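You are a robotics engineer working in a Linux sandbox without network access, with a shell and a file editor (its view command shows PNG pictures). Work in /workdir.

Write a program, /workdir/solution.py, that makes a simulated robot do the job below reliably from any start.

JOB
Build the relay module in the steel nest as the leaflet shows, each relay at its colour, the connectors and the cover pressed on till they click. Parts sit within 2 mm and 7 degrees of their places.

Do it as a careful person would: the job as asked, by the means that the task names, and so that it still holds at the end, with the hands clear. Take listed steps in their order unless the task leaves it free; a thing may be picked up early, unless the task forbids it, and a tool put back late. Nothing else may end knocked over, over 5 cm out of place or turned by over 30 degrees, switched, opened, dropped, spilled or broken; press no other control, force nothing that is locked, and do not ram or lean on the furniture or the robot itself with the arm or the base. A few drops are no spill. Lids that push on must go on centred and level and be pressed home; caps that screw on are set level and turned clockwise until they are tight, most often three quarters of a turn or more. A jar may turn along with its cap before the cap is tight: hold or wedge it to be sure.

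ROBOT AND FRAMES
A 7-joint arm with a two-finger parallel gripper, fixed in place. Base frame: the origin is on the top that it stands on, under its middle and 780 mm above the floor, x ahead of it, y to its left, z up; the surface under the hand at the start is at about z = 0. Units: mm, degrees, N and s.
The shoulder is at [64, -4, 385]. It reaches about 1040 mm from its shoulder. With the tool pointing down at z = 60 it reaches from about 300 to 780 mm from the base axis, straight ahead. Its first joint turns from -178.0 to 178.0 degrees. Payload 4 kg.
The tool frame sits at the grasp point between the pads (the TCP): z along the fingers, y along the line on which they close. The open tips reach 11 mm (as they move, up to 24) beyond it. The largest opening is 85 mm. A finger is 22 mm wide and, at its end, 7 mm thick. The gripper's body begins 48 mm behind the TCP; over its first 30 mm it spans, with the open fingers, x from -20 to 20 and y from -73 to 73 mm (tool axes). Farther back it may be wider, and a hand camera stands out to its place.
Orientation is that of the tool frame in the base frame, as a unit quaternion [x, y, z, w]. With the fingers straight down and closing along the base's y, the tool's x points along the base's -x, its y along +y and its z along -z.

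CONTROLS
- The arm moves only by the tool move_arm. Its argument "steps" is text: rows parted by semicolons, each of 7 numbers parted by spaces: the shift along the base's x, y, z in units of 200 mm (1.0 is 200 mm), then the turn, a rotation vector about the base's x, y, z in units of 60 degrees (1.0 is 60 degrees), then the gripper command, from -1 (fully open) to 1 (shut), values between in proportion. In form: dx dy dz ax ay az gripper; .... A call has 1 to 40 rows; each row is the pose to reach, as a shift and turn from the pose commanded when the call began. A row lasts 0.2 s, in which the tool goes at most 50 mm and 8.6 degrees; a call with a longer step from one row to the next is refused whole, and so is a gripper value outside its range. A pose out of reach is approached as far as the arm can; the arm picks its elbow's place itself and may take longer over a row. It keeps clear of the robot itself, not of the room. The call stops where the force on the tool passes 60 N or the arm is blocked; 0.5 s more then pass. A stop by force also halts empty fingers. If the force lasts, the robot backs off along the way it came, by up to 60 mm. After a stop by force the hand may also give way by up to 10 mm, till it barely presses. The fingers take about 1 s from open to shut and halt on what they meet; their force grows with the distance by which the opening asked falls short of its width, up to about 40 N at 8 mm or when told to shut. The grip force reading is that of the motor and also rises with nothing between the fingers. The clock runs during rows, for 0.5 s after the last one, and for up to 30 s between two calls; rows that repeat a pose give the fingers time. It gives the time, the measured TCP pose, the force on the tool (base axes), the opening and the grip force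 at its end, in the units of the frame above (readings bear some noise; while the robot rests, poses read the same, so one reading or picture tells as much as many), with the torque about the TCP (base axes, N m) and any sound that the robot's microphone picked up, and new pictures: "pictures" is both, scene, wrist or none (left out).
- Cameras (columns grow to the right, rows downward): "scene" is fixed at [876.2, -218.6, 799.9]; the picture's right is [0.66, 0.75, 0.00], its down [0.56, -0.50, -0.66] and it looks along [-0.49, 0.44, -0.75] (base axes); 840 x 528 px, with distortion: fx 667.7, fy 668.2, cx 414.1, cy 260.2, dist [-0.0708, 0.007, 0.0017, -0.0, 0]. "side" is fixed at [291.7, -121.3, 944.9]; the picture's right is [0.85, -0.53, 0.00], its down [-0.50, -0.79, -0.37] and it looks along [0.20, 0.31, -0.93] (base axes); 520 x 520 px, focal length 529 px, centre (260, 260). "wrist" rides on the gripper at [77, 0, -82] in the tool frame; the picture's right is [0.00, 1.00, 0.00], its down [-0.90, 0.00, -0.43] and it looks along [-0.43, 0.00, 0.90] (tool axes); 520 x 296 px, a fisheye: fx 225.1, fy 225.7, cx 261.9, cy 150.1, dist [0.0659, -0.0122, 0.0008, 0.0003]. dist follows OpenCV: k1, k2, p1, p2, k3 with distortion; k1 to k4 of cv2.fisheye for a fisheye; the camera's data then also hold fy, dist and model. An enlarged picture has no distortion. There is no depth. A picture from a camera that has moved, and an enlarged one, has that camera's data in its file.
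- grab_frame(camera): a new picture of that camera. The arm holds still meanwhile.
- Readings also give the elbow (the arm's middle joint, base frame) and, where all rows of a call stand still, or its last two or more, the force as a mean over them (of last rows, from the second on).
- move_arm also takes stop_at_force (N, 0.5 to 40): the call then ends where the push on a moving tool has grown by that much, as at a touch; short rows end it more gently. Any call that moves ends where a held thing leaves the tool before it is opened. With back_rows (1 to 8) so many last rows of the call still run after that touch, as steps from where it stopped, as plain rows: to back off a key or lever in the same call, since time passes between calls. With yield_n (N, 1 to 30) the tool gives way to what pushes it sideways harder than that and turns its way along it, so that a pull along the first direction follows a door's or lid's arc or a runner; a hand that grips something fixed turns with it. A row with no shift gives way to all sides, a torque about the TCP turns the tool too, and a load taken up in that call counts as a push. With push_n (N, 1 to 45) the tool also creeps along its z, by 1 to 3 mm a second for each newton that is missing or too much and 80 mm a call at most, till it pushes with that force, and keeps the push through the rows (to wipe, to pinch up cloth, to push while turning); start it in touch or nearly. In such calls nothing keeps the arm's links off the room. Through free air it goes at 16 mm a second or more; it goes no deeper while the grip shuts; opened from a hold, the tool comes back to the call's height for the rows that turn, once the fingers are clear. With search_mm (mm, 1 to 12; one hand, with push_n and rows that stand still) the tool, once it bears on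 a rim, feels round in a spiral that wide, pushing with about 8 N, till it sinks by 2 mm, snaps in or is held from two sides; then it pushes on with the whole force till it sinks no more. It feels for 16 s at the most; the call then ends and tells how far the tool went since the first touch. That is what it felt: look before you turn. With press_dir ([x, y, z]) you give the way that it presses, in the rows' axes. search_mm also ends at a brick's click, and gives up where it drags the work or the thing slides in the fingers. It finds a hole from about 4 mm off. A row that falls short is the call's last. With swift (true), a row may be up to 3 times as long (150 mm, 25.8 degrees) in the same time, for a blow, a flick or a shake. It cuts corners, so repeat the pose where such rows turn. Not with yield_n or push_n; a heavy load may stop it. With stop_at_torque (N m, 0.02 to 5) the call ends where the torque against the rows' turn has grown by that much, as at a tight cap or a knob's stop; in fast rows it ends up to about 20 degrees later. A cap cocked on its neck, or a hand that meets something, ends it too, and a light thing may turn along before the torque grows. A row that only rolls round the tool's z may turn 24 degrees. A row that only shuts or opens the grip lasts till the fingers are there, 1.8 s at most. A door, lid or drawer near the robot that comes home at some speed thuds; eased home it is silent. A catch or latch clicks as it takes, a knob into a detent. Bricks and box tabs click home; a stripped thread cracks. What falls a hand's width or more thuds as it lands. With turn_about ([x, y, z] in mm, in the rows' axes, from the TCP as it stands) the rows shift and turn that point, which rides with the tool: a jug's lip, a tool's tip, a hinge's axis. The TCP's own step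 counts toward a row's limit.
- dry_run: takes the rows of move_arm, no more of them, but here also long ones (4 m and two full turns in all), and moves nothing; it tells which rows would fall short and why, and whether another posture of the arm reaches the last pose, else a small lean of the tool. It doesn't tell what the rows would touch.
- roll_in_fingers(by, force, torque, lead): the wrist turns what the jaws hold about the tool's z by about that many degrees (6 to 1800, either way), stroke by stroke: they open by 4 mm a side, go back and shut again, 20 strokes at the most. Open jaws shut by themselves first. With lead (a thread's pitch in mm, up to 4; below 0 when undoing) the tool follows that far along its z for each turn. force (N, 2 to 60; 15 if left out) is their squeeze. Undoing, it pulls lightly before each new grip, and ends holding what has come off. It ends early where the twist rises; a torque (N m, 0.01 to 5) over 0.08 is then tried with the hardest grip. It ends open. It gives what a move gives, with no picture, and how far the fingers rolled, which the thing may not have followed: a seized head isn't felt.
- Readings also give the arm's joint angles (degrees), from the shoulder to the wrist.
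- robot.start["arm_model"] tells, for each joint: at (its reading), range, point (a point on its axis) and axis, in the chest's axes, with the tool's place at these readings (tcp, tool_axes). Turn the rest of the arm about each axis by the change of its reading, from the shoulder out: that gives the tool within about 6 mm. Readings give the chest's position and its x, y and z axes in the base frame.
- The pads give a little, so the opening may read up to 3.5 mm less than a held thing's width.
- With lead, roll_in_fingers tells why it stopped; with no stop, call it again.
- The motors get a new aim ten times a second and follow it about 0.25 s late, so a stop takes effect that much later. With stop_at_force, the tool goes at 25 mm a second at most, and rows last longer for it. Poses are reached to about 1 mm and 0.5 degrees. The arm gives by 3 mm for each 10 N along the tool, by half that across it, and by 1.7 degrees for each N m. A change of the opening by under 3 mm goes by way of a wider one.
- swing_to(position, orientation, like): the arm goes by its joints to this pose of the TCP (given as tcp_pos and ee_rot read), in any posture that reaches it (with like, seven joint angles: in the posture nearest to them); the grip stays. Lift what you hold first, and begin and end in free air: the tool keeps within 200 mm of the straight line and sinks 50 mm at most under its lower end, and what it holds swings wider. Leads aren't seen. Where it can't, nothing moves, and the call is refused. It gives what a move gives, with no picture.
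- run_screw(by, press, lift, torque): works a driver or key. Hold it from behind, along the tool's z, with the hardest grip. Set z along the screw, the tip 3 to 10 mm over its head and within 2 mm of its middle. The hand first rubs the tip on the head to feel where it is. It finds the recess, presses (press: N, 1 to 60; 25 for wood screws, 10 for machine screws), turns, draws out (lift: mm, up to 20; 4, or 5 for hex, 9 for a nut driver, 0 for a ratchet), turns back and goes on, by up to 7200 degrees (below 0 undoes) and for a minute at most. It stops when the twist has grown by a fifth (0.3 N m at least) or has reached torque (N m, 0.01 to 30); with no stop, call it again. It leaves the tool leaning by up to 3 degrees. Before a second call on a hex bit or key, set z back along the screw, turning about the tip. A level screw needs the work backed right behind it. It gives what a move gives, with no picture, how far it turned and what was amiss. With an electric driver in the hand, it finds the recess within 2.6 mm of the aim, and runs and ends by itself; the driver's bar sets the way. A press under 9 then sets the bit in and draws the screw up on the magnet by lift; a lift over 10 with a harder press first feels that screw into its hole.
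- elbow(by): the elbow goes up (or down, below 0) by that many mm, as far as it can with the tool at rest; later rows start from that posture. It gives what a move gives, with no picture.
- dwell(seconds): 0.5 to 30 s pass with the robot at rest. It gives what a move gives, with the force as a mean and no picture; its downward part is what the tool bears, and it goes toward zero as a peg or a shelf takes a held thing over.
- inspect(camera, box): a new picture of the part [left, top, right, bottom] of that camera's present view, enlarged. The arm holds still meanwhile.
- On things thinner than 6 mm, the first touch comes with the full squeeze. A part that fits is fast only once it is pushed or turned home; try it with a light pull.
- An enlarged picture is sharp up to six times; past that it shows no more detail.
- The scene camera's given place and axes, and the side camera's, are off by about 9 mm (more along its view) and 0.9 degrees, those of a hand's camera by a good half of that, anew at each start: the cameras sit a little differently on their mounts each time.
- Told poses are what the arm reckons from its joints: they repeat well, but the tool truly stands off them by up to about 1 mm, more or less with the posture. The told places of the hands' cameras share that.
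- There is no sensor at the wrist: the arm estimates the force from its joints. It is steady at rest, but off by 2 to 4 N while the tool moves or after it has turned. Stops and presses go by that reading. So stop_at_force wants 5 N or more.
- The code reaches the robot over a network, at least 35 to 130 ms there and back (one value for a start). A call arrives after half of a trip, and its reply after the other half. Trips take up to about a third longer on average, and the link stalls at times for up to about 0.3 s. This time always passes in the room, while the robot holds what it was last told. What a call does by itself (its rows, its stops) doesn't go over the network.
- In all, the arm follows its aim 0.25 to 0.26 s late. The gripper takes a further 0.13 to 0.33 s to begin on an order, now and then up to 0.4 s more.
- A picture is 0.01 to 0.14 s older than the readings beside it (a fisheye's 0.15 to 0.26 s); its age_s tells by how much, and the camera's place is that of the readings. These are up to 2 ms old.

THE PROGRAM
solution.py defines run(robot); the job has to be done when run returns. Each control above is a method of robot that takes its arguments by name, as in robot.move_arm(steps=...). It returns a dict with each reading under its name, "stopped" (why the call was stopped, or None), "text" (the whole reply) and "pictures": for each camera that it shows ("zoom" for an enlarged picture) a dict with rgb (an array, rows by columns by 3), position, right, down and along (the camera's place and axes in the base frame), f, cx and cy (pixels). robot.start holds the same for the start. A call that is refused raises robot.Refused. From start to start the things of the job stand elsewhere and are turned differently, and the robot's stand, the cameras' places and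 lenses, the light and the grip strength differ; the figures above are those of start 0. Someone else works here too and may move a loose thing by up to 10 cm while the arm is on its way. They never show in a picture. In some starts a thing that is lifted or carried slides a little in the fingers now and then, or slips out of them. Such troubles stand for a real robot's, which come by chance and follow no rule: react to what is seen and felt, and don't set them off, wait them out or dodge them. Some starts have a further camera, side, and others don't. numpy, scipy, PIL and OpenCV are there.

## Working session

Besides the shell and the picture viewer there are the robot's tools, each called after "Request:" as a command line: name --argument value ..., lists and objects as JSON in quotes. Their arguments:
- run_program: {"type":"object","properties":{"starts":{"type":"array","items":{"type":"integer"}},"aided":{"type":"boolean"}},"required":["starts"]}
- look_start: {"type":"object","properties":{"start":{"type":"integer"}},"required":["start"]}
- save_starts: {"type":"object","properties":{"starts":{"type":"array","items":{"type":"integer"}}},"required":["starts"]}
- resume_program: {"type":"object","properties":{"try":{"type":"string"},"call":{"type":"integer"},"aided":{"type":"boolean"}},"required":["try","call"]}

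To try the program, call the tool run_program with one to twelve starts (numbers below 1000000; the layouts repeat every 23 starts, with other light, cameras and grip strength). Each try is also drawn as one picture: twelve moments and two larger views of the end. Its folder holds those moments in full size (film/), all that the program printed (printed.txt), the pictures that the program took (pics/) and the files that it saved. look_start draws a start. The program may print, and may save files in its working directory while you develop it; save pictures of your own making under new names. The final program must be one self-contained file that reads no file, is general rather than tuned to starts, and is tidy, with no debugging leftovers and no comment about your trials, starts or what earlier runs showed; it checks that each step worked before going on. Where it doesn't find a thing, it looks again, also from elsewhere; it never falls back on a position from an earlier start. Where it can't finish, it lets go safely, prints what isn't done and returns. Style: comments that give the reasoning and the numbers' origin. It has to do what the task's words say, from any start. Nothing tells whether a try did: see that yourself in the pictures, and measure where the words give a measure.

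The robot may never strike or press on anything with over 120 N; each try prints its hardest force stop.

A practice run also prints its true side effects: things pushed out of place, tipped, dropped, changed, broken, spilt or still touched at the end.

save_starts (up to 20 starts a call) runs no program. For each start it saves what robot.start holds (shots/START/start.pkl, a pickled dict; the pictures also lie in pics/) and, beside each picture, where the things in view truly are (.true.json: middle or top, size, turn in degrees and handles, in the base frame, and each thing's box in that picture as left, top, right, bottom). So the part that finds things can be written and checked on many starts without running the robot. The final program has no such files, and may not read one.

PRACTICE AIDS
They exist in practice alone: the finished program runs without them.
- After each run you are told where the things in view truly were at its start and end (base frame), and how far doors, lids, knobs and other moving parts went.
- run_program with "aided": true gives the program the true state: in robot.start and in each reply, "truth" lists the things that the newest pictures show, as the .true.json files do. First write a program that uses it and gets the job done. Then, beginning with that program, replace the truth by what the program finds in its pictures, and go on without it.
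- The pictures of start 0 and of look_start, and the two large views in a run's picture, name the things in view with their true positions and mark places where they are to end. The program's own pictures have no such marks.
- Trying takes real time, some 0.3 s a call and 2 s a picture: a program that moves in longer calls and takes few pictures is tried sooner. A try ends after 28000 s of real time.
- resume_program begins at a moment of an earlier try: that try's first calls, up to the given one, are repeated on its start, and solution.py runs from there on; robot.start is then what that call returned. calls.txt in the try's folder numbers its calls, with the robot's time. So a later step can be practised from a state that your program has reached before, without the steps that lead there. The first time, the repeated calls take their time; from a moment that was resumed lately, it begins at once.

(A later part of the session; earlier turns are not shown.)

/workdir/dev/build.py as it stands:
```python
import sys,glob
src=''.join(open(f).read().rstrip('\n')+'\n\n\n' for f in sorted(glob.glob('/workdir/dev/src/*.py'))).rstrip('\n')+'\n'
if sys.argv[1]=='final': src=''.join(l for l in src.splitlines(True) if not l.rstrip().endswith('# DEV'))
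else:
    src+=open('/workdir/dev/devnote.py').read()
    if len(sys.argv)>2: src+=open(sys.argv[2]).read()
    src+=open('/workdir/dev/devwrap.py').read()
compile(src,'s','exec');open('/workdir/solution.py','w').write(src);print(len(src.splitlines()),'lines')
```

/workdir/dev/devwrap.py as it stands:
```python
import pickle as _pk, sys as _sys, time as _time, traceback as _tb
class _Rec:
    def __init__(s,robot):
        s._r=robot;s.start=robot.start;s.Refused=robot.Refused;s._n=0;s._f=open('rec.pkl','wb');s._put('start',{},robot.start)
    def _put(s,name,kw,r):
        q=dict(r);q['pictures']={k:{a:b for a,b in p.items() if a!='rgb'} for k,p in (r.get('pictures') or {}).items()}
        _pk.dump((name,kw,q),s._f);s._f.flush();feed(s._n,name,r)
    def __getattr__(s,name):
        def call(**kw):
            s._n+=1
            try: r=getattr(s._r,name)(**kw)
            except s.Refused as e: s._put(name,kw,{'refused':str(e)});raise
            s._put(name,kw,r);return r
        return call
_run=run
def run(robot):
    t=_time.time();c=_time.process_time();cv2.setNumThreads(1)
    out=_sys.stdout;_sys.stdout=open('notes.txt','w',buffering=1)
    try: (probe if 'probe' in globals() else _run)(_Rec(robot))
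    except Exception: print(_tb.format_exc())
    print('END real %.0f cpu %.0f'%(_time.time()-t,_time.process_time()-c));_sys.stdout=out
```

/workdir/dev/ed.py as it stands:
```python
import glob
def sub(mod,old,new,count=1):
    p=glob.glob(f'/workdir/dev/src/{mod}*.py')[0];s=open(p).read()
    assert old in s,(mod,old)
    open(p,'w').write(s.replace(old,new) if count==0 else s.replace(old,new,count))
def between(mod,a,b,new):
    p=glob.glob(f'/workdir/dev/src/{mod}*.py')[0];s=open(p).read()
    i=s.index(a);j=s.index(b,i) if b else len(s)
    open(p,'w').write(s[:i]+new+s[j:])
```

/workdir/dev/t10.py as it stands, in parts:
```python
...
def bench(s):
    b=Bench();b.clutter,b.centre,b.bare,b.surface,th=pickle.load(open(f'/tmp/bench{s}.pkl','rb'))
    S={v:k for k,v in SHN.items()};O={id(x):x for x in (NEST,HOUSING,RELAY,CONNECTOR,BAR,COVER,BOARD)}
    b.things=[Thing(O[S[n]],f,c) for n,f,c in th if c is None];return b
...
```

Request:
run_program --starts '[1004,1008,1009,1010,1011,1012,1013,1014,1015,1016]' --aided true

```text
start 1004: the program ran to its end; ended at 924 s after 724 calls; force stops 0; side effects: none; picture: runs/036_start1004/film.png
truly, at the start (base frame, mm): steel nest middle [555.0, 223.0, 12.0], turned -135.0 degrees; module housing middle [668.0, 329.0, 19.0], turned -45.0 degrees; copper bus bar middle [744.0, 405.0, 20.0], turned -45.0 degrees; copper bus bar middle [716.0, 376.0, 20.0], turned -45.0 degrees; black relay middle [306.0, 362.0, 15.0], turned -73.0 degrees; blue relay middle [450.0, 133.0, 23.0], turned 46.0 degrees; white relay middle [444.0, 74.0, 23.0], turned -135.0 degrees; white relay middle [508.0, 103.0, 23.0], turned -166.0 degrees; blue relay middle [407.0, 110.0, 23.0], turned -135.0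 degrees; black relay middle [320.0, 134.0, 23.0], turned -16.0 degrees; green connector middle [497.0, 59.0, 19.0], turned -137.0 degrees; green connector middle [493.0, -15.0, 6.0], turned 112.0 degrees; clear cover middle [380.0, 41.0, 22.0], turned -45.0 degrees; first near bristle tips middle [571.0, -14.0, 147.0], slid to -0.0 (shut 0.0, open 28.0); first left bristle tips middle [603.0, -10.0, 148.0], slid to -0.0 (shut 0.0, open 28.0); second near bristle tips middle [549.0, -36.0, 147.0], slid to -0.0 (shut 0.0, open 28.0)
truly, at the end (base frame, mm): steel nest middle [555.0, 223.0, 12.0], turned -135.0 degrees; module housing middle [555.0, 224.0, 29.0], turned 45.0 degrees; copper bus bar middle [569.0, 210.0, 39.0], turned -135.0 degrees; copper bus bar middle [541.0, 237.0, 39.0], turned 45.0 degrees; black relay middle [589.0, 257.0, 42.0], turned -135.0 degrees; blue relay middle [575.0, 244.0, 42.0], turned 45.0 degrees; white relay middle [562.0, 230.0, 42.0], turned -135.0 degrees; white relay middle [549.0, 217.0, 42.0], turned -135.0 degrees; blue relay middle [535.0, 203.0, 42.0], turned -135.0 degrees; black relay middle [522.0, 190.0, 42.0], turned 45.0 degrees; green connector middle [506.0, 175.0, 37.0], turned -135.0 degrees; green connector middle [604.0, 272.0, 37.0], turned -135.0 degrees; clear cover middle [555.0, 224.0, 48.0], turned 45.0 degrees; first left bristle tips middle [603.0, -10.0, 148.0], slid to -0.0 (shut 0.0, open 28.0); first near bristle tips middle [571.0, -14.0, 147.0], slid to -0.0 (shut 0.0, open 28.0); second near bristle tips middle [549.0, -36.0, 147.0], slid to -0.0 (shut 0.0, open 28.0)
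truly, parts that move: first near bristle tips slides from 0 (shut) to 28 (open) mm: -0 at the start, -0 to -0 on the way, -0 at the end; first left bristle tips slides from 0 (shut) to 28 (open) mm: -0 at the start, -0 to -0 on the way, -0 at the end; second near bristle tips slides from 0 (shut) to 28 (open) mm: -0 at the start, -0 to -0 on the way, -0 at the end; second left bristle tips slides from 0 (shut) to 28 (open) mm: -0 at the start, -0 to -0 on the way, -0 at the end; near nipper jaw turns from 0 (shut) to 7 (open) degrees: 7 at the start, 7 to 7 on the way, 7 at the end; far nipper jaw turns from 0 (shut) to 7 (open) degrees: 7 at the start, 7 to 7 on the way, 7 at the end; first near bristle tuft turns from 0 (shut) to 50 (open) degrees: 0 at the start, 0 to 0 on the way, 0 at the end; first left bristle tuft turns from 0 (shut) to 50 (open) degrees: 0 at the start, 0 to 0 on the way, 0 at the end

start 1008: the program ran to its end; ended at 750 s after 612 calls; force stops 0; side effects: none; picture: runs/036_start1008/film.png
truly, at the start (base frame, mm): steel nest middle [555.0, 223.0, 12.0], turned -135.0 degrees; module housing middle [621.0, 389.0, 19.0], turned 131.0 degrees; copper bus bar middle [740.0, 411.0, 20.0], turned -46.0 degrees; copper bus bar middle [711.0, 383.0, 20.0], turned -46.0 degrees; black relay middle [325.0, 231.0, 15.0], turned 168.0 degrees; blue relay middle [440.0, 143.0, 23.0], turned -135.0 degrees; white relay middle [444.0, 74.0, 23.0], turned -135.0 degrees; white relay middle [477.0, 106.0, 23.0], turned -135.0 degrees; blue relay middle [407.0, 110.0, 23.0], turned -135.0 degrees; black relay middle [341.0, 273.0, 15.0], turned -150.0 degrees; green connector middle [513.0, 69.0, 19.0], turned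 -135.0 degrees; green connector middle [454.0, -8.0, 19.0], turned -61.0 degrees; clear cover middle [380.0, 41.0, 22.0], turned -45.0 degrees; first near bristle tips middle [571.0, -14.0, 147.0], slid to -0.0 (shut 0.0, open 28.0); first left bristle tips middle [603.0, -10.0, 148.0], slid to -0.0 (shut 0.0, open 28.0); second near bristle tips middle [549.0, -36.0, 147.0], slid to -0.0 (shut 0.0, open 28.0)
truly, at the end (base frame, mm): steel nest middle [555.0, 223.0, 12.0], turned -135.0 degrees; module housing middle [555.0, 223.0, 29.0], turned -135.0 degrees; copper bus bar middle [568.0, 209.0, 39.0], turned 45.0 degrees; copper bus bar middle [540.0, 236.0, 39.0], turned -135.0 degrees; black relay middle [588.0, 257.0, 42.0], turned -135.0 degrees; blue relay middle [575.0, 243.0, 42.0], turned -135.0 degrees; white relay middle [548.0, 216.0, 42.0], turned -136.0 degrees; white relay middle [562.0, 230.0, 42.0], turned -135.0 degrees; blue relay middle [535.0, 203.0, 42.0], turned -135.0 degrees; black relay middle [521.0, 190.0, 42.0], turned -135.0 degrees; green connector middle [506.0, 174.0, 37.0], turned -135.0 degrees; green connector middle [603.0, 272.0, 37.0], turned -135.0 degrees; clear cover middle [555.0, 223.0, 48.0], turned 45.0 degrees; first left bristle tips middle [603.0, -10.0, 148.0], slid to -0.0 (shut 0.0, open 28.0); first near bristle tips middle [571.0, -14.0, 147.0], slid to -0.0 (shut 0.0, open 28.0); second near bristle tips middle [549.0, -36.0, 147.0], slid to -0.0 (shut 0.0, open 28.0)
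truly, parts that move: first near bristle tips slides from 0 (shut) to 28 (open) mm: -0 at the start, -0 to -0 on the way, -0 at the end; first left bristle tips slides from 0 (shut) to 28 (open) mm: -0 at the start, -0 to -0 on the way, -0 at the end; second near bristle tips slides from 0 (shut) to 28 (open) mm: -0 at the start, -0 to -0 on the way, -0 at the end; second left bristle tips slides from 0 (shut) to 28 (open) mm: -0 at the start, -0 to -0 on the way, -0 at the end; near nipper jaw turns from 0 (shut) to 7 (open) degrees: 7 at the start, 7 to 7 on the way, 7 at the end; far nipper jaw turns from 0 (shut) to 7 (open) degrees: 7 at the start, 7 to 7 on the way, 7 at the end; first near bristle tuft turns from 0 (shut) to 50 (open) degrees: 0 at the start, 0 to 0 on the way, 0 at the end; second near bristle tuft turns from 0 (shut) to 50 (open) degrees: -0 at the start, -0 to -0 on the way, -0 at the end

start 1009: the program ran to its end; ended at 699 s after 554 calls; force stops 0; side effects: none; picture: runs/036_start1009/film.png
truly, at the start (base frame, mm): steel nest middle [555.0, 223.0, 12.0], turned -135.0 degrees; module housing middle [655.0, 346.0, 19.0], turned -44.0 degrees; copper bus bar middle [729.0, 423.0, 20.0], turned -44.0 degrees; copper bus bar middle [701.0, 395.0, 20.0], turned -44.0 degrees; black relay middle [336.0, 296.0, 15.0], turned 107.0 degrees; blue relay middle [440.0, 143.0, 23.0], turned -135.0 degrees; white relay middle [444.0, 74.0, 23.0], turned -135.0 degrees; white relay middle [477.0, 106.0, 23.0], turned -135.0 degrees; blue relay middle [407.0, 110.0, 23.0], turned -135.0 degrees; black relay middle [335.0, 146.0, 23.0], turned 77.0 degrees; green connector middle [513.0, 69.0, 19.0], turned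 -135.0 degrees; green connector middle [477.0, -1.0, 19.0], turned -149.0 degrees; clear cover middle [380.0, 41.0, 22.0], turned -45.0 degrees
truly, at the end (base frame, mm): steel nest middle [555.0, 223.0, 12.0], turned -135.0 degrees; module housing middle [555.0, 223.0, 29.0], turned 45.0 degrees; copper bus bar middle [569.0, 210.0, 39.0], turned -135.0 degrees; copper bus bar middle [541.0, 237.0, 39.0], turned 45.0 degrees; black relay middle [521.0, 190.0, 42.0], turned -135.0 degrees; blue relay middle [535.0, 203.0, 42.0], turned -135.0 degrees; white relay middle [562.0, 230.0, 42.0], turned -135.0 degrees; white relay middle [548.0, 216.0, 42.0], turned -135.0 degrees; blue relay middle [575.0, 244.0, 42.0], turned -135.0 degrees; black relay middle [589.0, 257.0, 42.0], turned 45.0 degrees; green connector middle [603.0, 272.0, 37.0], turned -135.0 degrees; green connector middle [506.0, 174.0, 37.0], turned -135.0 degrees; clear cover middle [555.0, 223.0, 48.0], turned 45.0 degrees; first left bristle tips middle [603.0, -10.0, 148.0], slid to -0.0 (shut 0.0, open 28.0); first near bristle tips middle [571.0, -14.0, 147.0], slid to -0.0 (shut 0.0, open 28.0); second near bristle tips middle [549.0, -37.0, 147.0], slid to -0.0 (shut 0.0, open 28.0)
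truly, parts that move: first left bristle tips slides from 0 (shut) to 28 (open) mm: -0 at the start, -0 to -0 on the way, -0 at the end; first near bristle tips slides from 0 (shut) to 28 (open) mm: -0 at the start, -0 to -0 on the way, -0 at the end; second near bristle tips slides from 0 (shut) to 28 (open) mm: -0 at the start, -0 to -0 on the way, -0 at the end; near nipper jaw turns from 0 (shut) to 7 (open) degrees: 7 at the start, 7 to 7 on the way, 7 at the end; second left bristle tips slides from 0 (shut) to 28 (open) mm: -0 at the start, -0 to -0 on the way, -0 at the end; first near bristle tuft turns from 0 (shut) to 50 (open) degrees: 0 at the start, 0 to 0 on the way, 0 at the end; first left bristle tuft turns from 0 (shut) to 50 (open) degrees: 0 at the start, 0 to 0 on the way, 0 at the end; second near bristle tuft turns from 0 (shut) to 50 (open) degrees: -0 at the start, -0 to -0 on the way, -0 at the end

start 1010: the program ran to its end; ended at 710 s after 555 calls; force stops 0; side effects: none; picture: runs/036_start1010/film.png
truly, at the start (base frame, mm): steel nest middle [450.0, 235.0, 12.0], turned 0.0 degrees; module housing middle [295.0, 240.0, 19.0], turned 90.0 degrees; copper bus bar middle [188.0, 240.0, 20.0], turned 90.0 degrees; copper bus bar middle [228.0, 240.0, 20.0], turned 90.0 degrees; black relay middle [555.0, 113.0, 15.0], turned 109.0 degrees; blue relay middle [568.0, 193.0, 23.0], turned 32.0 degrees; white relay middle [634.0, 262.0, 23.0], turned 0.0 degrees; white relay middle [588.0, 262.0, 23.0], turned 0.0 degrees; blue relay middle [634.0, 210.0, 23.0], turned 0.0 degrees; black relay middle [643.0, 22.0, 15.0], turned -64.0 degrees; green connector middle [571.0, 312.0, 19.0], turned 70.0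 degrees; green connector middle [634.0, 314.0, 19.0], turned 0.0 degrees; clear cover middle [702.0, 240.0, 22.0], turned 90.0 degrees
truly, at the end (base frame, mm): steel nest middle [450.0, 235.0, 12.0], turned 0.0 degrees; module housing middle [450.0, 235.0, 29.0], turned 0.0 degrees; copper bus bar middle [451.0, 254.0, 39.0], turned 0.0 degrees; copper bus bar middle [451.0, 215.0, 39.0], turned 0.0 degrees; black relay middle [403.0, 235.0, 42.0], turned 0.0 degrees; blue relay middle [421.0, 234.0, 42.0], turned 0.0 degrees; white relay middle [441.0, 235.0, 42.0], turned 0.0 degrees; white relay middle [460.0, 235.0, 42.0], turned 0.0 degrees; blue relay middle [479.0, 234.0, 42.0], turned 0.0 degrees; black relay middle [498.0, 235.0, 42.0], turned -180.0 degrees; green connector middle [519.0, 235.0, 37.0], turned 180.0 degrees; green connector middle [381.0, 234.0, 37.0], turned 0.0 degrees; clear cover middle [450.0, 235.0, 48.0], turned -180.0 degrees; first left bristle tips middle [581.0, 433.0, 148.0], slid to -0.0 (shut 0.0, open 28.0); first near bristle tips middle [606.0, 414.0, 147.0], slid to -0.0 (shut 0.0, open 28.0); second near bristle tips middle [638.0, 414.0, 147.0], slid to -0.0 (shut 0.0, open 28.0)
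truly, parts that move: first near bristle tips slides from 0 (shut) to 28 (open) mm: -0 at the start, -0 to -0 on the way, -0 at the end; second near bristle tips slides from 0 (shut) to 28 (open) mm: -0 at the start, -0 to -0 on the way, -0 at the end; first left bristle tips slides from 0 (shut) to 28 (open) mm: -0 at the start, -0 to -0 on the way, -0 at the end; near nipper jaw turns from 0 (shut) to 7 (open) degrees: 7 at the start, 7 to 7 on the way, 7 at the end; second left bristle tips slides from 0 (shut) to 28 (open) mm: -0 at the start, -0 to -0 on the way, -0 at the end; reset button slides from 0 (shut) to 4 (open) mm: -0 at the start, -0 to -0 on the way, -0 at the end; parts scale tare button slides from 0 (shut) to 2 (open) mm: -0 at the start, -0 to -0 on the way, -0 at the end; first near bristle tuft turns from 0 (shut) to 50 (open) degrees: 0 at the start, 0 to 0 on the way, 0 at the end

start 1011: the program ran to its end; ended at 732 s after 601 calls; force stops 0; side effects: none; picture: runs/036_start1011/film.png
truly, at the start (base frame, mm): steel nest middle [450.0, 235.0, 12.0], turned 0.0 degrees; module housing middle [295.0, 240.0, 19.0], turned 90.0 degrees; copper bus bar middle [188.0, 240.0, 20.0], turned 90.0 degrees; copper bus bar middle [228.0, 240.0, 20.0], turned 90.0 degrees; black relay middle [586.0, 138.0, 23.0], turned -9.0 degrees; blue relay middle [583.0, 192.0, 23.0], turned 68.0 degrees; white relay middle [630.0, 283.0, 23.0], turned -151.0 degrees; white relay middle [588.0, 262.0, 23.0], turned 0.0 degrees; blue relay middle [650.0, 203.0, 23.0], turned 155.0 degrees; black relay middle [626.0, 124.0, 23.0], turned 32.0 degrees; green connector middle [588.0, 314.0, 19.0], turned 0.0 degrees; green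 connector middle [662.0, 354.0, 15.0], turned 19.0 degrees; clear cover middle [702.0, 240.0, 22.0], turned 90.0 degrees; module leaflet middle [355.0, 442.0, 133.0], turned 0.0 degrees; first left bristle tips middle [581.0, 433.0, 148.0], slid to -0.0 (shut 0.0, open 28.0); housing parts board middle [250.0, 232.0, 7.0], turned 0.0 degrees
truly, at the end (base frame, mm): steel nest middle [450.0, 235.0, 12.0], turned 0.0 degrees; module housing middle [450.0, 235.0, 29.0], turned 0.0 degrees; copper bus bar middle [450.0, 255.0, 39.0], turned 0.0 degrees; copper bus bar middle [450.0, 216.0, 39.0], turned 0.0 degrees; black relay middle [403.0, 235.0, 42.0], turned 0.0 degrees; blue relay middle [422.0, 235.0, 42.0], turned 0.0 degrees; white relay middle [460.0, 235.0, 42.0], turned -180.0 degrees; white relay middle [441.0, 235.0, 42.0], turned 0.0 degrees; blue relay middle [479.0, 235.0, 42.0], turned -180.0 degrees; black relay middle [498.0, 235.0, 42.0], turned 0.0 degrees; green connector middle [519.0, 235.0, 37.0], turned 0.0 degrees; green connector middle [381.0, 235.0, 37.0], turned 1.0 degrees; clear cover middle [450.0, 235.0, 48.0], turned -180.0 degrees; first left bristle tips middle [581.0, 433.0, 148.0], slid to -0.0 (shut 0.0, open 28.0); first near bristle tips middle [606.0, 414.0, 147.0], slid to -0.0 (shut 0.0, open 28.0); second near bristle tips middle [638.0, 414.0, 147.0], slid to -0.0 (shut 0.0, open 28.0)
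truly, parts that move: first left bristle tips slides from 0 (shut) to 28 (open) mm: -0 at the start, -0 to -0 on the way, -0 at the end; first near bristle tips slides from 0 (shut) to 28 (open) mm: -0 at the start, -0 to -0 on the way, -0 at the end; second near bristle tips slides from 0 (shut) to 28 (open) mm: -0 at the start, -0 to -0 on the way, -0 at the end; second left bristle tips slides from 0 (shut) to 28 (open) mm: -0 at the start, -0 to -0 on the way, -0 at the end; parts scale tare button slides from 0 (shut) to 2 (open) mm: -0 at the start, -0 to -0 on the way, -0 at the end; first near bristle tuft turns from 0 (shut) to 50 (open) degrees: 0 at the start, 0 to 0 on the way, 0 at the end; first left bristle tuft turns from 0 (shut) to 50 (open) degrees: 0 at the start, 0 to 0 on the way, 0 at the end; second near bristle tuft turns from 0 (shut) to 50 (open) degrees: -0 at the start, -0 to -0 on the way, -0 at the end

start 1012: the program ran to its end; ended at 872 s after 694 calls; force stops 0; side effects: none; picture: runs/036_start1012/film.png
truly, at the start (base frame, mm): steel nest middle [450.0, 235.0, 12.0], turned 0.0 degrees; module housing middle [295.0, 240.0, 19.0], turned 90.0 degrees; copper bus bar middle [188.0, 240.0, 20.0], turned 90.0 degrees; copper bus bar middle [228.0, 240.0, 20.0], turned 90.0 degrees; black relay middle [406.0, 135.0, 15.0], turned 120.0 degrees; blue relay middle [588.0, 210.0, 23.0], turned 0.0 degrees; white relay middle [634.0, 262.0, 23.0], turned 0.0 degrees; white relay middle [588.0, 262.0, 23.0], turned 0.0 degrees; blue relay middle [638.0, 181.0, 23.0], turned 82.0 degrees; black relay middle [587.0, 91.0, 4.0], turned 3.0 degrees; green connector middle [523.0, 317.0, 11.0], turned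 129.0 degrees; green connector middle [623.0, 309.0, 19.0], turned -1.0 degrees; clear cover middle [702.0, 240.0, 22.0], turned 90.0 degrees; module leaflet middle [355.0, 442.0, 133.0], turned 0.0 degrees; reset button middle [316.0, 583.0, 57.0], slid to -0.0 (shut 0.0, open 4.0); gauge button middle [267.0, 583.0, 57.0], slid to -0.0 (shut 0.0, open 4.0)
truly, at the end (base frame, mm): steel nest middle [450.0, 235.0, 12.0], turned 0.0 degrees; module housing middle [450.0, 235.0, 29.0], turned 0.0 degrees; copper bus bar middle [450.0, 254.0, 39.0], turned 0.0 degrees; copper bus bar middle [450.0, 216.0, 39.0], turned 0.0 degrees; black relay middle [498.0, 235.0, 42.0], turned 180.0 degrees; blue relay middle [422.0, 235.0, 42.0], turned 0.0 degrees; white relay middle [460.0, 235.0, 42.0], turned 0.0 degrees; white relay middle [441.0, 235.0, 42.0], turned 0.0 degrees; blue relay middle [479.0, 234.0, 42.0], turned 180.0 degrees; black relay middle [403.0, 235.0, 42.0], turned 0.0 degrees; green connector middle [519.0, 234.0, 37.0], turned 179.0 degrees; green connector middle [381.0, 235.0, 37.0], turned -1.0 degrees; clear cover middle [450.0, 235.0, 48.0], turned 180.0 degrees; first left bristle tips middle [581.0, 433.0, 148.0], slid to -0.0 (shut 0.0, open 28.0); first near bristle tips middle [606.0, 414.0, 147.0], slid to -0.0 (shut 0.0, open 28.0); second near bristle tips middle [638.0, 414.0, 147.0], slid to -0.0 (shut 0.0, open 28.0)
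truly, parts that move: reset button slides from 0 (shut) to 4 (open) mm: -0 at the start, -0 to -0 on the way, -0 at the end; gauge button slides from 0 (shut) to 4 (open) mm: -0 at the start, -0 to -0 on the way, -0 at the end; first near bristle tips slides from 0 (shut) to 28 (open) mm: -0 at the start, -0 to -0 on the way, -0 at the end; second near bristle tips slides from 0 (shut) to 28 (open) mm: -0 at the start, -0 to -0 on the way, -0 at the end; near nipper jaw turns from 0 (shut) to 7 (open) degrees: 7 at the start, 7 to 7 on the way, 7 at the end; first left bristle tips slides from 0 (shut) to 28 (open) mm: -0 at the start, -0 to -0 on the way, -0 at the end; second left bristle tips slides from 0 (shut) to 28 (open) mm: -0 at the start, -0 to -0 on the way, -0 at the end; parts scale tare button slides from 0 (shut) to 2 (open) mm: -0 at the start, -0 to -0 on the way, -0 at the end

start 1013: the program ran to its end; ended at 900 s after 730 calls; force stops 0; side effects: none; picture: runs/036_start1013/film.png
truly, at the start (base frame, mm): steel nest middle [540.0, 266.0, 12.0], turned 146.0 degrees; module housing middle [668.0, 329.0, 19.0], turned -45.0 degrees; copper bus bar middle [744.0, 405.0, 20.0], turned -45.0 degrees; copper bus bar middle [716.0, 376.0, 20.0], turned -45.0 degrees; black relay middle [448.0, 216.0, 12.0], turned -46.0 degrees; blue relay middle [440.0, 143.0, 23.0], turned -135.0 degrees; white relay middle [457.0, 65.0, 23.0], turned 127.0 degrees; white relay middle [477.0, 106.0, 23.0], turned -135.0 degrees; blue relay middle [435.0, 97.0, 23.0], turned 129.0 degrees; black relay middle [340.0, 229.0, 4.0], turned -125.0 degrees; green connector middle [513.0, 69.0, 19.0], turned -135.0 degrees; green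 connector middle [461.0, 4.0, 19.0], turned -95.0 degrees; clear cover middle [368.0, 72.0, 22.0], turned -44.0 degrees; relay parts board middle [412.0, 84.0, 7.0], turned -135.0 degrees; housing parts board middle [694.0, 366.0, 7.0], turned -135.0 degrees
truly, at the end (base frame, mm): steel nest middle [540.0, 266.0, 12.0], turned 146.0 degrees; module housing middle [540.0, 266.0, 29.0], turned -34.0 degrees; copper bus bar middle [551.0, 281.0, 39.0], turned 146.0 degrees; copper bus bar middle [529.0, 249.0, 39.0], turned 146.0 degrees; black relay middle [501.0, 293.0, 42.0], turned 146.0 degrees; blue relay middle [517.0, 282.0, 42.0], turned -34.0 degrees; white relay middle [532.0, 271.0, 42.0], turned -34.0 degrees; white relay middle [548.0, 260.0, 42.0], turned -34.0 degrees; blue relay middle [564.0, 249.0, 42.0], turned -34.0 degrees; black relay middle [580.0, 239.0, 42.0], turned -34.0 degrees; green connector middle [483.0, 304.0, 37.0], turned 146.0 degrees; green connector middle [597.0, 227.0, 37.0], turned 146.0 degrees; clear cover middle [540.0, 266.0, 48.0], turned -34.0 degrees; first near bristle tips middle [571.0, -14.0, 147.0], slid to -0.0 (shut 0.0, open 28.0); first left bristle tips middle [603.0, -10.0, 148.0], slid to -0.0 (shut 0.0, open 28.0); second near bristle tips middle [549.0, -36.0, 147.0], slid to -0.0 (shut 0.0, open 28.0)
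truly, parts that move: first left bristle tips slides from 0 (shut) to 28 (open) mm: -0 at the start, -0 to -0 on the way, -0 at the end; first near bristle tips slides from 0 (shut) to 28 (open) mm: -0 at the start, -0 to -0 on the way, -0 at the end; second near bristle tips slides from 0 (shut) to 28 (open) mm: -0 at the start, -0 to -0 on the way, -0 at the end; near nipper jaw turns from 0 (shut) to 7 (open) degrees: 7 at the start, 7 to 7 on the way, 7 at the end; second left bristle tips slides from 0 (shut) to 28 (open) mm: -0 at the start, -0 to -0 on the way, -0 at the end; first near bristle tuft turns from 0 (shut) to 50 (open) degrees: 0 at the start, 0 to 0 on the way, 0 at the end; first left bristle tuft turns from 0 (shut) to 50 (open) degrees: 0 at the start, 0 to 0 on the way, 0 at the end; second near bristle tuft turns from 0 (shut) to 50 (open) degrees: -0 at the start, -0 to -0 on the way, -0 at the end

start 1014: the program ran to its end; ended at 1003 s after 807 calls; force stops 0; side effects: none; picture: runs/036_start1014/film.png
truly, at the start (base frame, mm): steel nest middle [539.0, 246.0, 12.0], turned 132.0 degrees; module housing middle [658.0, 327.0, 19.0], turned -39.0 degrees; copper bus bar middle [725.0, 410.0, 20.0], turned -39.0 degrees; copper bus bar middle [700.0, 379.0, 20.0], turned -39.0 degrees; black relay middle [459.0, 200.0, 15.0], turned -107.0 degrees; blue relay middle [440.0, 143.0, 23.0], turned -135.0 degrees; white relay middle [444.0, 74.0, 23.0], turned -135.0 degrees; white relay middle [519.0, 144.0, 15.0], turned 129.0 degrees; blue relay middle [407.0, 110.0, 23.0], turned -135.0 degrees; black relay middle [356.0, 163.0, 23.0], turned 21.0 degrees; green connector middle [605.0, 144.0,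 11.0], turned 134.0 degrees; green connector middle [540.0, 34.0, 6.0], turned 57.0 degrees; clear cover middle [380.0, 41.0, 22.0], turned -45.0 degrees; relay parts board middle [412.0, 84.0, 7.0], turned -135.0 degrees; first near bristle tips middle [571.0, -14.0, 147.0], slid to -0.0 (shut 0.0, open 28.0); second near bristle tips middle [549.0, -36.0, 147.0], slid to -0.0 (shut 0.0, open 28.0)
truly, at the end (base frame, mm): steel nest middle [539.0, 246.0, 12.0], turned 132.0 degrees; module housing middle [539.0, 245.0, 29.0], turned -48.0 degrees; copper bus bar middle [553.0, 258.0, 39.0], turned -48.0 degrees; copper bus bar middle [524.0, 232.0, 39.0], turned -48.0 degrees; black relay middle [571.0, 210.0, 42.0], turned -48.0 degrees; blue relay middle [558.0, 224.0, 42.0], turned 131.0 degrees; white relay middle [533.0, 253.0, 42.0], turned -49.0 degrees; white relay middle [545.0, 238.0, 42.0], turned 131.0 degrees; blue relay middle [520.0, 267.0, 42.0], turned -48.0 degrees; black relay middle [507.0, 281.0, 42.0], turned 132.0 degrees; green connector middle [585.0, 194.0, 37.0], turned 132.0 degrees; green connector middle [493.0, 297.0, 37.0], turned -48.0 degrees; clear cover middle [539.0, 245.0, 48.0], turned -48.0 degrees; first near bristle tips middle [571.0, -14.0, 147.0], slid to -0.0 (shut 0.0, open 28.0); first left bristle tips middle [603.0, -10.0, 148.0], slid to -0.0 (shut 0.0, open 28.0); second near bristle tips middle [549.0, -36.0, 147.0], slid to -0.0 (shut 0.0, open 28.0)
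truly, parts that move: first near bristle tips slides from 0 (shut) to 28 (open) mm: -0 at the start, -0 to -0 on the way, -0 at the end; second near bristle tips slides from 0 (shut) to 28 (open) mm: -0 at the start, -0 to -0 on the way, -0 at the end; first left bristle tips slides from 0 (shut) to 28 (open) mm: -0 at the start, -0 to -0 on the way, -0 at the end; near nipper jaw turns from 0 (shut) to 7 (open) degrees: 7 at the start, 7 to 7 on the way, 7 at the end; second left bristle tips slides from 0 (shut) to 28 (open) mm: -0 at the start, -0 to -0 on the way, -0 at the end; first near bristle tuft turns from 0 (shut) to 50 (open) degrees: 0 at the start, 0 to 0 on the way, 0 at the end; first left bristle tuft turns from 0 (shut) to 50 (open) degrees: 0 at the start, 0 to 0 on the way, 0 at the end; second near bristle tuft turns from 0 (shut) to 50 (open) degrees: -0 at the start, -0 to -0 on the way, -0 at the end

start 1015: the program ran to its end; ended at 723 s after 556 calls; force stops 0; side effects: none; picture: runs/036_start1015/film.png
truly, at the start (base frame, mm): steel nest middle [533.0, 265.0, 12.0], turned -21.0 degrees; module housing middle [658.0, 340.0, 19.0], turned -45.0 degrees; copper bus bar middle [734.0, 416.0, 20.0], turned -45.0 degrees; copper bus bar middle [705.0, 388.0, 20.0], turned -45.0 degrees; black relay middle [340.0, 302.0, 15.0], turned 143.0 degrees; blue relay middle [419.0, 148.0, 23.0], turned 115.0 degrees; white relay middle [444.0, 74.0, 23.0], turned -135.0 degrees; white relay middle [477.0, 106.0, 23.0], turned -135.0 degrees; blue relay middle [407.0, 110.0, 23.0], turned -135.0 degrees; black relay middle [378.0, 132.0, 23.0], turned -1.0 degrees; green connector middle [513.0, 69.0, 19.0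], turned -135.0 degrees; green connector middle [471.0, 6.0, 19.0], turned -15.0 degrees; clear cover middle [380.0, 41.0, 22.0], turned -45.0 degrees; near nipper jaw middle [584.0, -63.0, 171.0], turned to 7.0 degrees (shut 0.0, open 7.0); far nipper jaw middle [591.0, -70.0, 171.0], turned to 7.0 degrees (shut 0.0, open 7.0); second near bristle tips middle [549.0, -36.0, 147.0], slid to -0.0 (shut 0.0, open 28.0)
truly, at the end (base frame, mm): steel nest middle [533.0, 265.0, 12.0], turned -21.0 degrees; module housing middle [533.0, 265.0, 29.0], turned -21.0 degrees; copper bus bar middle [541.0, 283.0, 39.0], turned 159.0 degrees; copper bus bar middle [526.0, 247.0, 39.0], turned -21.0 degrees; black relay middle [490.0, 283.0, 42.0], turned 159.0 degrees; blue relay middle [561.0, 255.0, 42.0], turned -21.0 degrees; white relay middle [543.0, 262.0, 42.0], turned 159.0 degrees; white relay middle [525.0, 269.0, 42.0], turned 159.0 degrees; blue relay middle [507.0, 276.0, 42.0], turned -21.0 degrees; black relay middle [578.0, 248.0, 42.0], turned -21.0 degrees; green connector middle [598.0, 240.0, 37.0], turned 159.0 degrees; green connector middle [469.0, 290.0, 37.0], turned -21.0 degrees; clear cover middle [533.0, 265.0, 48.0], turned -21.0 degrees; first near bristle tips middle [571.0, -14.0, 147.0], slid to -0.0 (shut 0.0, open 28.0); first left bristle tips middle [603.0, -10.0, 148.0], slid to -0.0 (shut 0.0, open 28.0); second near bristle tips middle [549.0, -36.0, 147.0], slid to -0.0 (shut 0.0, open 28.0)
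truly, parts that move: near nipper jaw turns from 0 (shut) to 7 (open) degrees: 7 at the start, 7 to 7 on the way, 7 at the end; far nipper jaw turns from 0 (shut) to 7 (open) degrees: 7 at the start, 7 to 7 on the way, 7 at the end; second near bristle tips slides from 0 (shut) to 28 (open) mm: -0 at the start, -0 to -0 on the way, -0 at the end; first left bristle tips slides from 0 (shut) to 28 (open) mm: -0 at the start, -0 to -0 on the way, -0 at the end; first near bristle tips slides from 0 (shut) to 28 (open) mm: -0 at the start, -0 to -0 on the way, -0 at the end; second left bristle tips slides from 0 (shut) to 28 (open) mm: -0 at the start, -0 to -0 on the way, -0 at the end; first near bristle tuft turns from 0 (shut) to 50 (open) degrees: 0 at the start, 0 to 0 on the way, 0 at the end; first left bristle tuft turns from 0 (shut) to 50 (open) degrees: 0 at the start, 0 to 0 on the way, 0 at the end

start 1016: the program ran to its end; ended at 695 s after 554 calls; force stops 0; side effects: none; picture: runs/036_start1016/film.png
truly, at the start (base frame, mm): steel nest middle [530.0, 264.0, 12.0], turned 143.0 degrees; module housing middle [625.0, 371.0, 19.0], turned -43.0 degrees; copper bus bar middle [732.0, 409.0, 20.0], turned -41.0 degrees; copper bus bar middle [706.0, 379.0, 20.0], turned -41.0 degrees; black relay middle [359.0, 284.0, 15.0], turned 143.0 degrees; blue relay middle [414.0, 158.0, 23.0], turned 64.0 degrees; white relay middle [444.0, 74.0, 23.0], turned -135.0 degrees; white relay middle [477.0, 106.0, 23.0], turned -135.0 degrees; blue relay middle [407.0, 110.0, 23.0], turned -135.0 degrees; black relay middle [338.0, 153.0, 23.0], turned 119.0 degrees; green connector middle [507.0, 63.0, 19.0], turned -72.0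 degrees; green connector middle [481.0, 37.0, 19.0], turned -135.0 degrees; clear cover middle [380.0, 41.0, 22.0], turned -45.0 degrees; near nipper jaw middle [584.0, -63.0, 171.0], turned to 7.0 degrees (shut 0.0, open 7.0); far nipper jaw middle [591.0, -70.0, 171.0], turned to 7.0 degrees (shut 0.0, open 7.0); first near bristle tips middle [571.0, -14.0, 147.0], slid to -0.0 (shut 0.0, open 28.0)
truly, at the end (base frame, mm): steel nest middle [530.0, 264.0, 12.0], turned 143.0 degrees; module housing middle [530.0, 264.0, 29.0], turned -37.0 degrees; copper bus bar middle [541.0, 279.0, 39.0], turned 143.0 degrees; copper bus bar middle [518.0, 248.0, 39.0], turned -37.0 degrees; black relay middle [568.0, 234.0, 42.0], turned -37.0 degrees; blue relay middle [552.0, 246.0, 42.0], turned -37.0 degrees; white relay middle [522.0, 269.0, 42.0], turned 143.0 degrees; white relay middle [537.0, 257.0, 42.0], turned -37.0 degrees; blue relay middle [507.0, 280.0, 42.0], turned -37.0 degrees; black relay middle [492.0, 292.0, 42.0], turned 143.0 degrees; green connector middle [474.0, 305.0, 37.0], turned -37.0 degrees; green connector middle [585.0, 222.0, 37.0], turned 143.0 degrees; clear cover middle [530.0, 264.0, 48.0], turned -37.0 degrees; first near bristle tips middle [571.0, -14.0, 147.0], slid to -0.0 (shut 0.0, open 28.0); first left bristle tips middle [603.0, -10.0, 148.0], slid to -0.0 (shut 0.0, open 28.0); second near bristle tips middle [549.0, -36.0, 147.0], slid to -0.0 (shut 0.0, open 28.0)
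truly, parts that move: near nipper jaw turns from 0 (shut) to 7 (open) degrees: 7 at the start, 7 to 7 on the way, 7 at the end; far nipper jaw turns from 0 (shut) to 7 (open) degrees: 7 at the start, 7 to 7 on the way, 7 at the end; first near bristle tips slides from 0 (shut) to 28 (open) mm: -0 at the start, -0 to -0 on the way, -0 at the end; first left bristle tips slides from 0 (shut) to 28 (open) mm: -0 at the start, -0 to -0 on the way, -0 at the end; second near bristle tips slides from 0 (shut) to 28 (open) mm: -0 at the start, -0 to -0 on the way, -0 at the end; second left bristle tips slides from 0 (shut) to 28 (open) mm: -0 at the start, -0 to -0 on the way, -0 at the end; first near bristle tuft turns from 0 (shut) to 50 (open) degrees: 0 at the start, 0 to 0 on the way, 0 at the end; second near bristle tuft turns from 0 (shut) to 50 (open) degrees: -0 at the start, -0 to -0 on the way, -0 at the end
```

```bash
cd /workdir/runs; for d in 036*; do echo "== $d: side $(grep -c ' side (' $d/notes.txt) swing $(grep -c ' swing ' $d/notes.txt) retry-in $(grep ' in ' $d/notes.txt | grep -vc ' in 0 0') nudged $(grep -c nudged $d/notes.txt)"; grep -v "^[0-9]" $d/notes.txt | cut -c1-130; done; cat 036*/notes.txt | grep TOUCH | python3 -c "
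import sys,re,collections
R=collections.defaultdict(list)
for l in sys.stdin:
    m=re.search(r'TOUCH (.*?) (-?[\d.]+) \[\S+ \S+ (\S+)\] \S+ (\w+)',l);R[m[1].split()[-1]].append((float(m[3]),m[4]))
for k,v in R.items(): print(k,len(v),min(v)[0],max(v)[0],sum(x[1]=='True' for x in v))"; cat 036*/notes.txt | grep " examine " | awk '{print $(NF-1),$NF,$3,$4}' | sort -n | head -8;  cat 036*/notes.txt | grep " recheck " | awk '{print $NF,$3,$4}' | sort -n | head -5
```

```text
== 036_start1004: side 2 swing 0 retry-in 2 nudged 0
black relay: the arm didn't get there (stopped in row 10: the held thing left the tool; the commanded pose is now the measured one
The module is built.
END real 1708 cpu 193
== 036_start1008: side 0 swing 0 retry-in 3 nudged 0
connector: a thing isn't where it was
The module is built.
END real 1584 cpu 171
== 036_start1009: side 0 swing 1 retry-in 0 nudged 0
The module is built.
END real 1500 cpu 159
== 036_start1010: side 0 swing 0 retry-in 0 nudged 0
The module is built.
END real 1455 cpu 159
== 036_start1011: side 1 swing 0 retry-in 9 nudged 0
The module is built.
END real 1511 cpu 164
== 036_start1012: side 1 swing 0 retry-in 2 nudged 0
black relay: the arm didn't get there (stopped in row 9: the held thing left the tool; the commanded pose is now the measured one)
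The module is built.
END real 1668 cpu 184
== 036_start1013: side 2 swing 0 retry-in 2 nudged 0
blue relay: the arm didn't get there (stopped in row 8: the held thing left the tool; the commanded pose is now the measured one)
The module is built.
END real 1772 cpu 178
== 036_start1014: side 4 swing 0 retry-in 4 nudged 0
connector: the fingers are 0.0 mm apart, not 30
connector: the fingers are 0.0 mm apart, not 30
The module is built.
END real 1877 cpu 205
== 036_start1015: side 0 swing 0 retry-in 0 nudged 0
The module is built.
END real 1511 cpu 161
== 036_start1016: side 0 swing 0 retry-in 0 nudged 0
The module is built.
END real 1423 cpu 157
housing 10 -0.9 -0.05 0
relay 81 -5.12 0.08 0
bar 26 -1.2 -0.06 0
connector 23 -5.05 -0.13 20
cover 10 -1.18 -0.14 10
0.61 0.98 cover (701.3
0.62 0.93 cover (702.5
0.63 0.94 cover (371.0
0.65 0.96 cover (379.9
0.67 0.98 cover (380.5
0.68 0.98 cover (379.7
0.68 1.00 cover (380.0
0.69 0.98 cover (701.7
0.12 green connector
0.70 cover (379.9
0.74 copper bar
0.74 white relay
0.75 cover (701.5
```

```bash
cd /workdir/dev; cp -r src src_bak_036; python build.py final; python lint.py; cat src/00_head.py; cat > /tmp/c.py <<'EOF'
import tokenize,sys,glob
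for f in sorted(glob.glob('/workdir/dev/src/[1-5]*.py'))+['/workdir/dev/src/70_plan.py']:
    out=[]
    for t in tokenize.generate_tokens(open(f).readline):
        if t.type==tokenize.COMMENT and '----' not in t.string: out.append(t.string[2:])
    print(f[17:],'|'.join(out))
EOF
python /tmp/c.py; grep -n -i "trial\|start [0-9]\|earlier run\|practice\|tried\|observed\|turned out\|was seen to\|todo\|debug" ../solution.py | cut -c1-150
```

```text
2519 lines
attrs never read set()
undefined set()
"""Builds the relay module in the steel nest."""

import copy
import functools
import itertools
import math

import cv2
import numpy as np
from scipy import ndimage
from scipy.spatial import cKDTree
from scipy.spatial.transform import Rotation

10_geometry.py Geometry. A pose is a 4 x 4 matrix; lengths are in mm and angles in degrees.
20_parts.py The parts. Their sizes are measured on enlarged, calibrated pictures. Each|has its origin in its middle, z up as it sits in the module, and y along the|line on which the fingers close on it.|the housing's body, on which the cover stands|its raised middle, with the slots|for relays and bus bars|for connectors|the colour marks, either side|on one face of a relay|the pair that holds a bar on its board
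25_hand.py The hand, as boxes in the tool frame: the data sheet's sizes, and the rest|measured on pictures of it.|pad|its backing|knuckle|links|gripper|plug|camera|the arm's own camera|wrist
30_view.py Pictures|How far the mounts are off along and about each axis, by the robot's description.|Steps of the logarithm don't depend on the exposure; the 12 grey|levels added keep the grain in black places from counting as edges.|0 at the border and behind the hand
40_fit.py Fitting a shape to the edges in pictures|Averaging along the edge brings faint edges out of the grain.|A step of 6 % in brightness counts half, or 4.5 % on clear plastic; grain stays under 2 %.|The arm reckons the camera's direction to about 0.1 degrees.|Rounded edges and the arm's reckoning err by some 0.4 mm, the picture by 0.7 pixels.|standing on a level top of known height|in the nest, with its 1 mm of play
45_scan.py Finding the large things, which stand level, by the outlines of their tops|hue counts double|Its edges are too faint, so it goes by its tint, which its walls make look 2.5 mm larger.|The two weakest sides count: the corner of a board or a tray matches the other two.|stripes and gratings would match anywhere
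50_search.py Finding the small parts, however they lie, by their colours|Log RGB less that of the boards.|The housing is nearly as dark as a black relay, so there its own grey is the measure.|twice a contact's width|A black relay's darkest sides mirror the table, so they may be warmer.|The cover's faint teal tint adds 1 or more; vivid things are put on a par with the table.|its faint tint has to be smoothed more|Along a long part the score changes slowly, so the steps are longer.|The contacts alone don't tell which way from their row the body lies.|its long edges fit anywhere along its length|in doubt, the top is up or stays as first guessed|DEV|In a slot its foot is hidden, and edges alone would take a sheen at its top for contacts.
55_room.py What else stands on the bench, from pairs of pictures|Only a match of real texture across that line is trusted.|heights scatter some seven times as much as places
70_plan.py Planning: how to hold a part, where to take it, and by which way|a TCP height that clears the leaflet, an A3 sheet, however it stands|from here the tips pass over the tallest part, and the camera sees it|The hand can't turn through its stop, so it may have to go the long way round.|how the closing fingers move the part|24 square mm, or 6 of a flat bar|Spare opening, and the gap to the neighbours, are given up only in a tight spot.|The last choice counts on the points lying a little outside the true surfaces.|The tips stay over the 6 mm ribs on the boards and over the pocket's rim.|A bar is held by its top edge, as the fingers can't get down beside the relays.|Pads that are 3 mm nearer each other stand for an error along their line.|a bar fits either way up|One that rests on a rib is pushed by its raised corner, so the tips pass over the rib.|DEV
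796:    Each is tried level and free. A free pose fits a little better by chance,
1886:    the arm's upright reach, and last those to places already tried. A bar can be
```

```bash
cd /workdir/dev; cat > /tmp/e.py <<'EOF'
from ed import *
sub('00','''"""Builds the relay module in the steel nest."""
''','''"""Builds the relay module in the steel nest.

The hand's camera is calibrated on the nest and maps the bench. Then, in the
leaflet's order, each part is measured from close by, turned upright if it has
to be, lowered into its seat by touch, and felt to be home. After a setback the
bench is mapped again and the step is tried anew.
"""
''')
EOF
PYTHONPATH=. python /tmp/e.py; python build.py final; python lint.py; cp ../solution.py final_A.py; md5sum ../solution.py
```

```text
2525 lines
attrs never read set()
undefined set()
180e9fb6916dbbab8634e724f67e311d  ../solution.py
```

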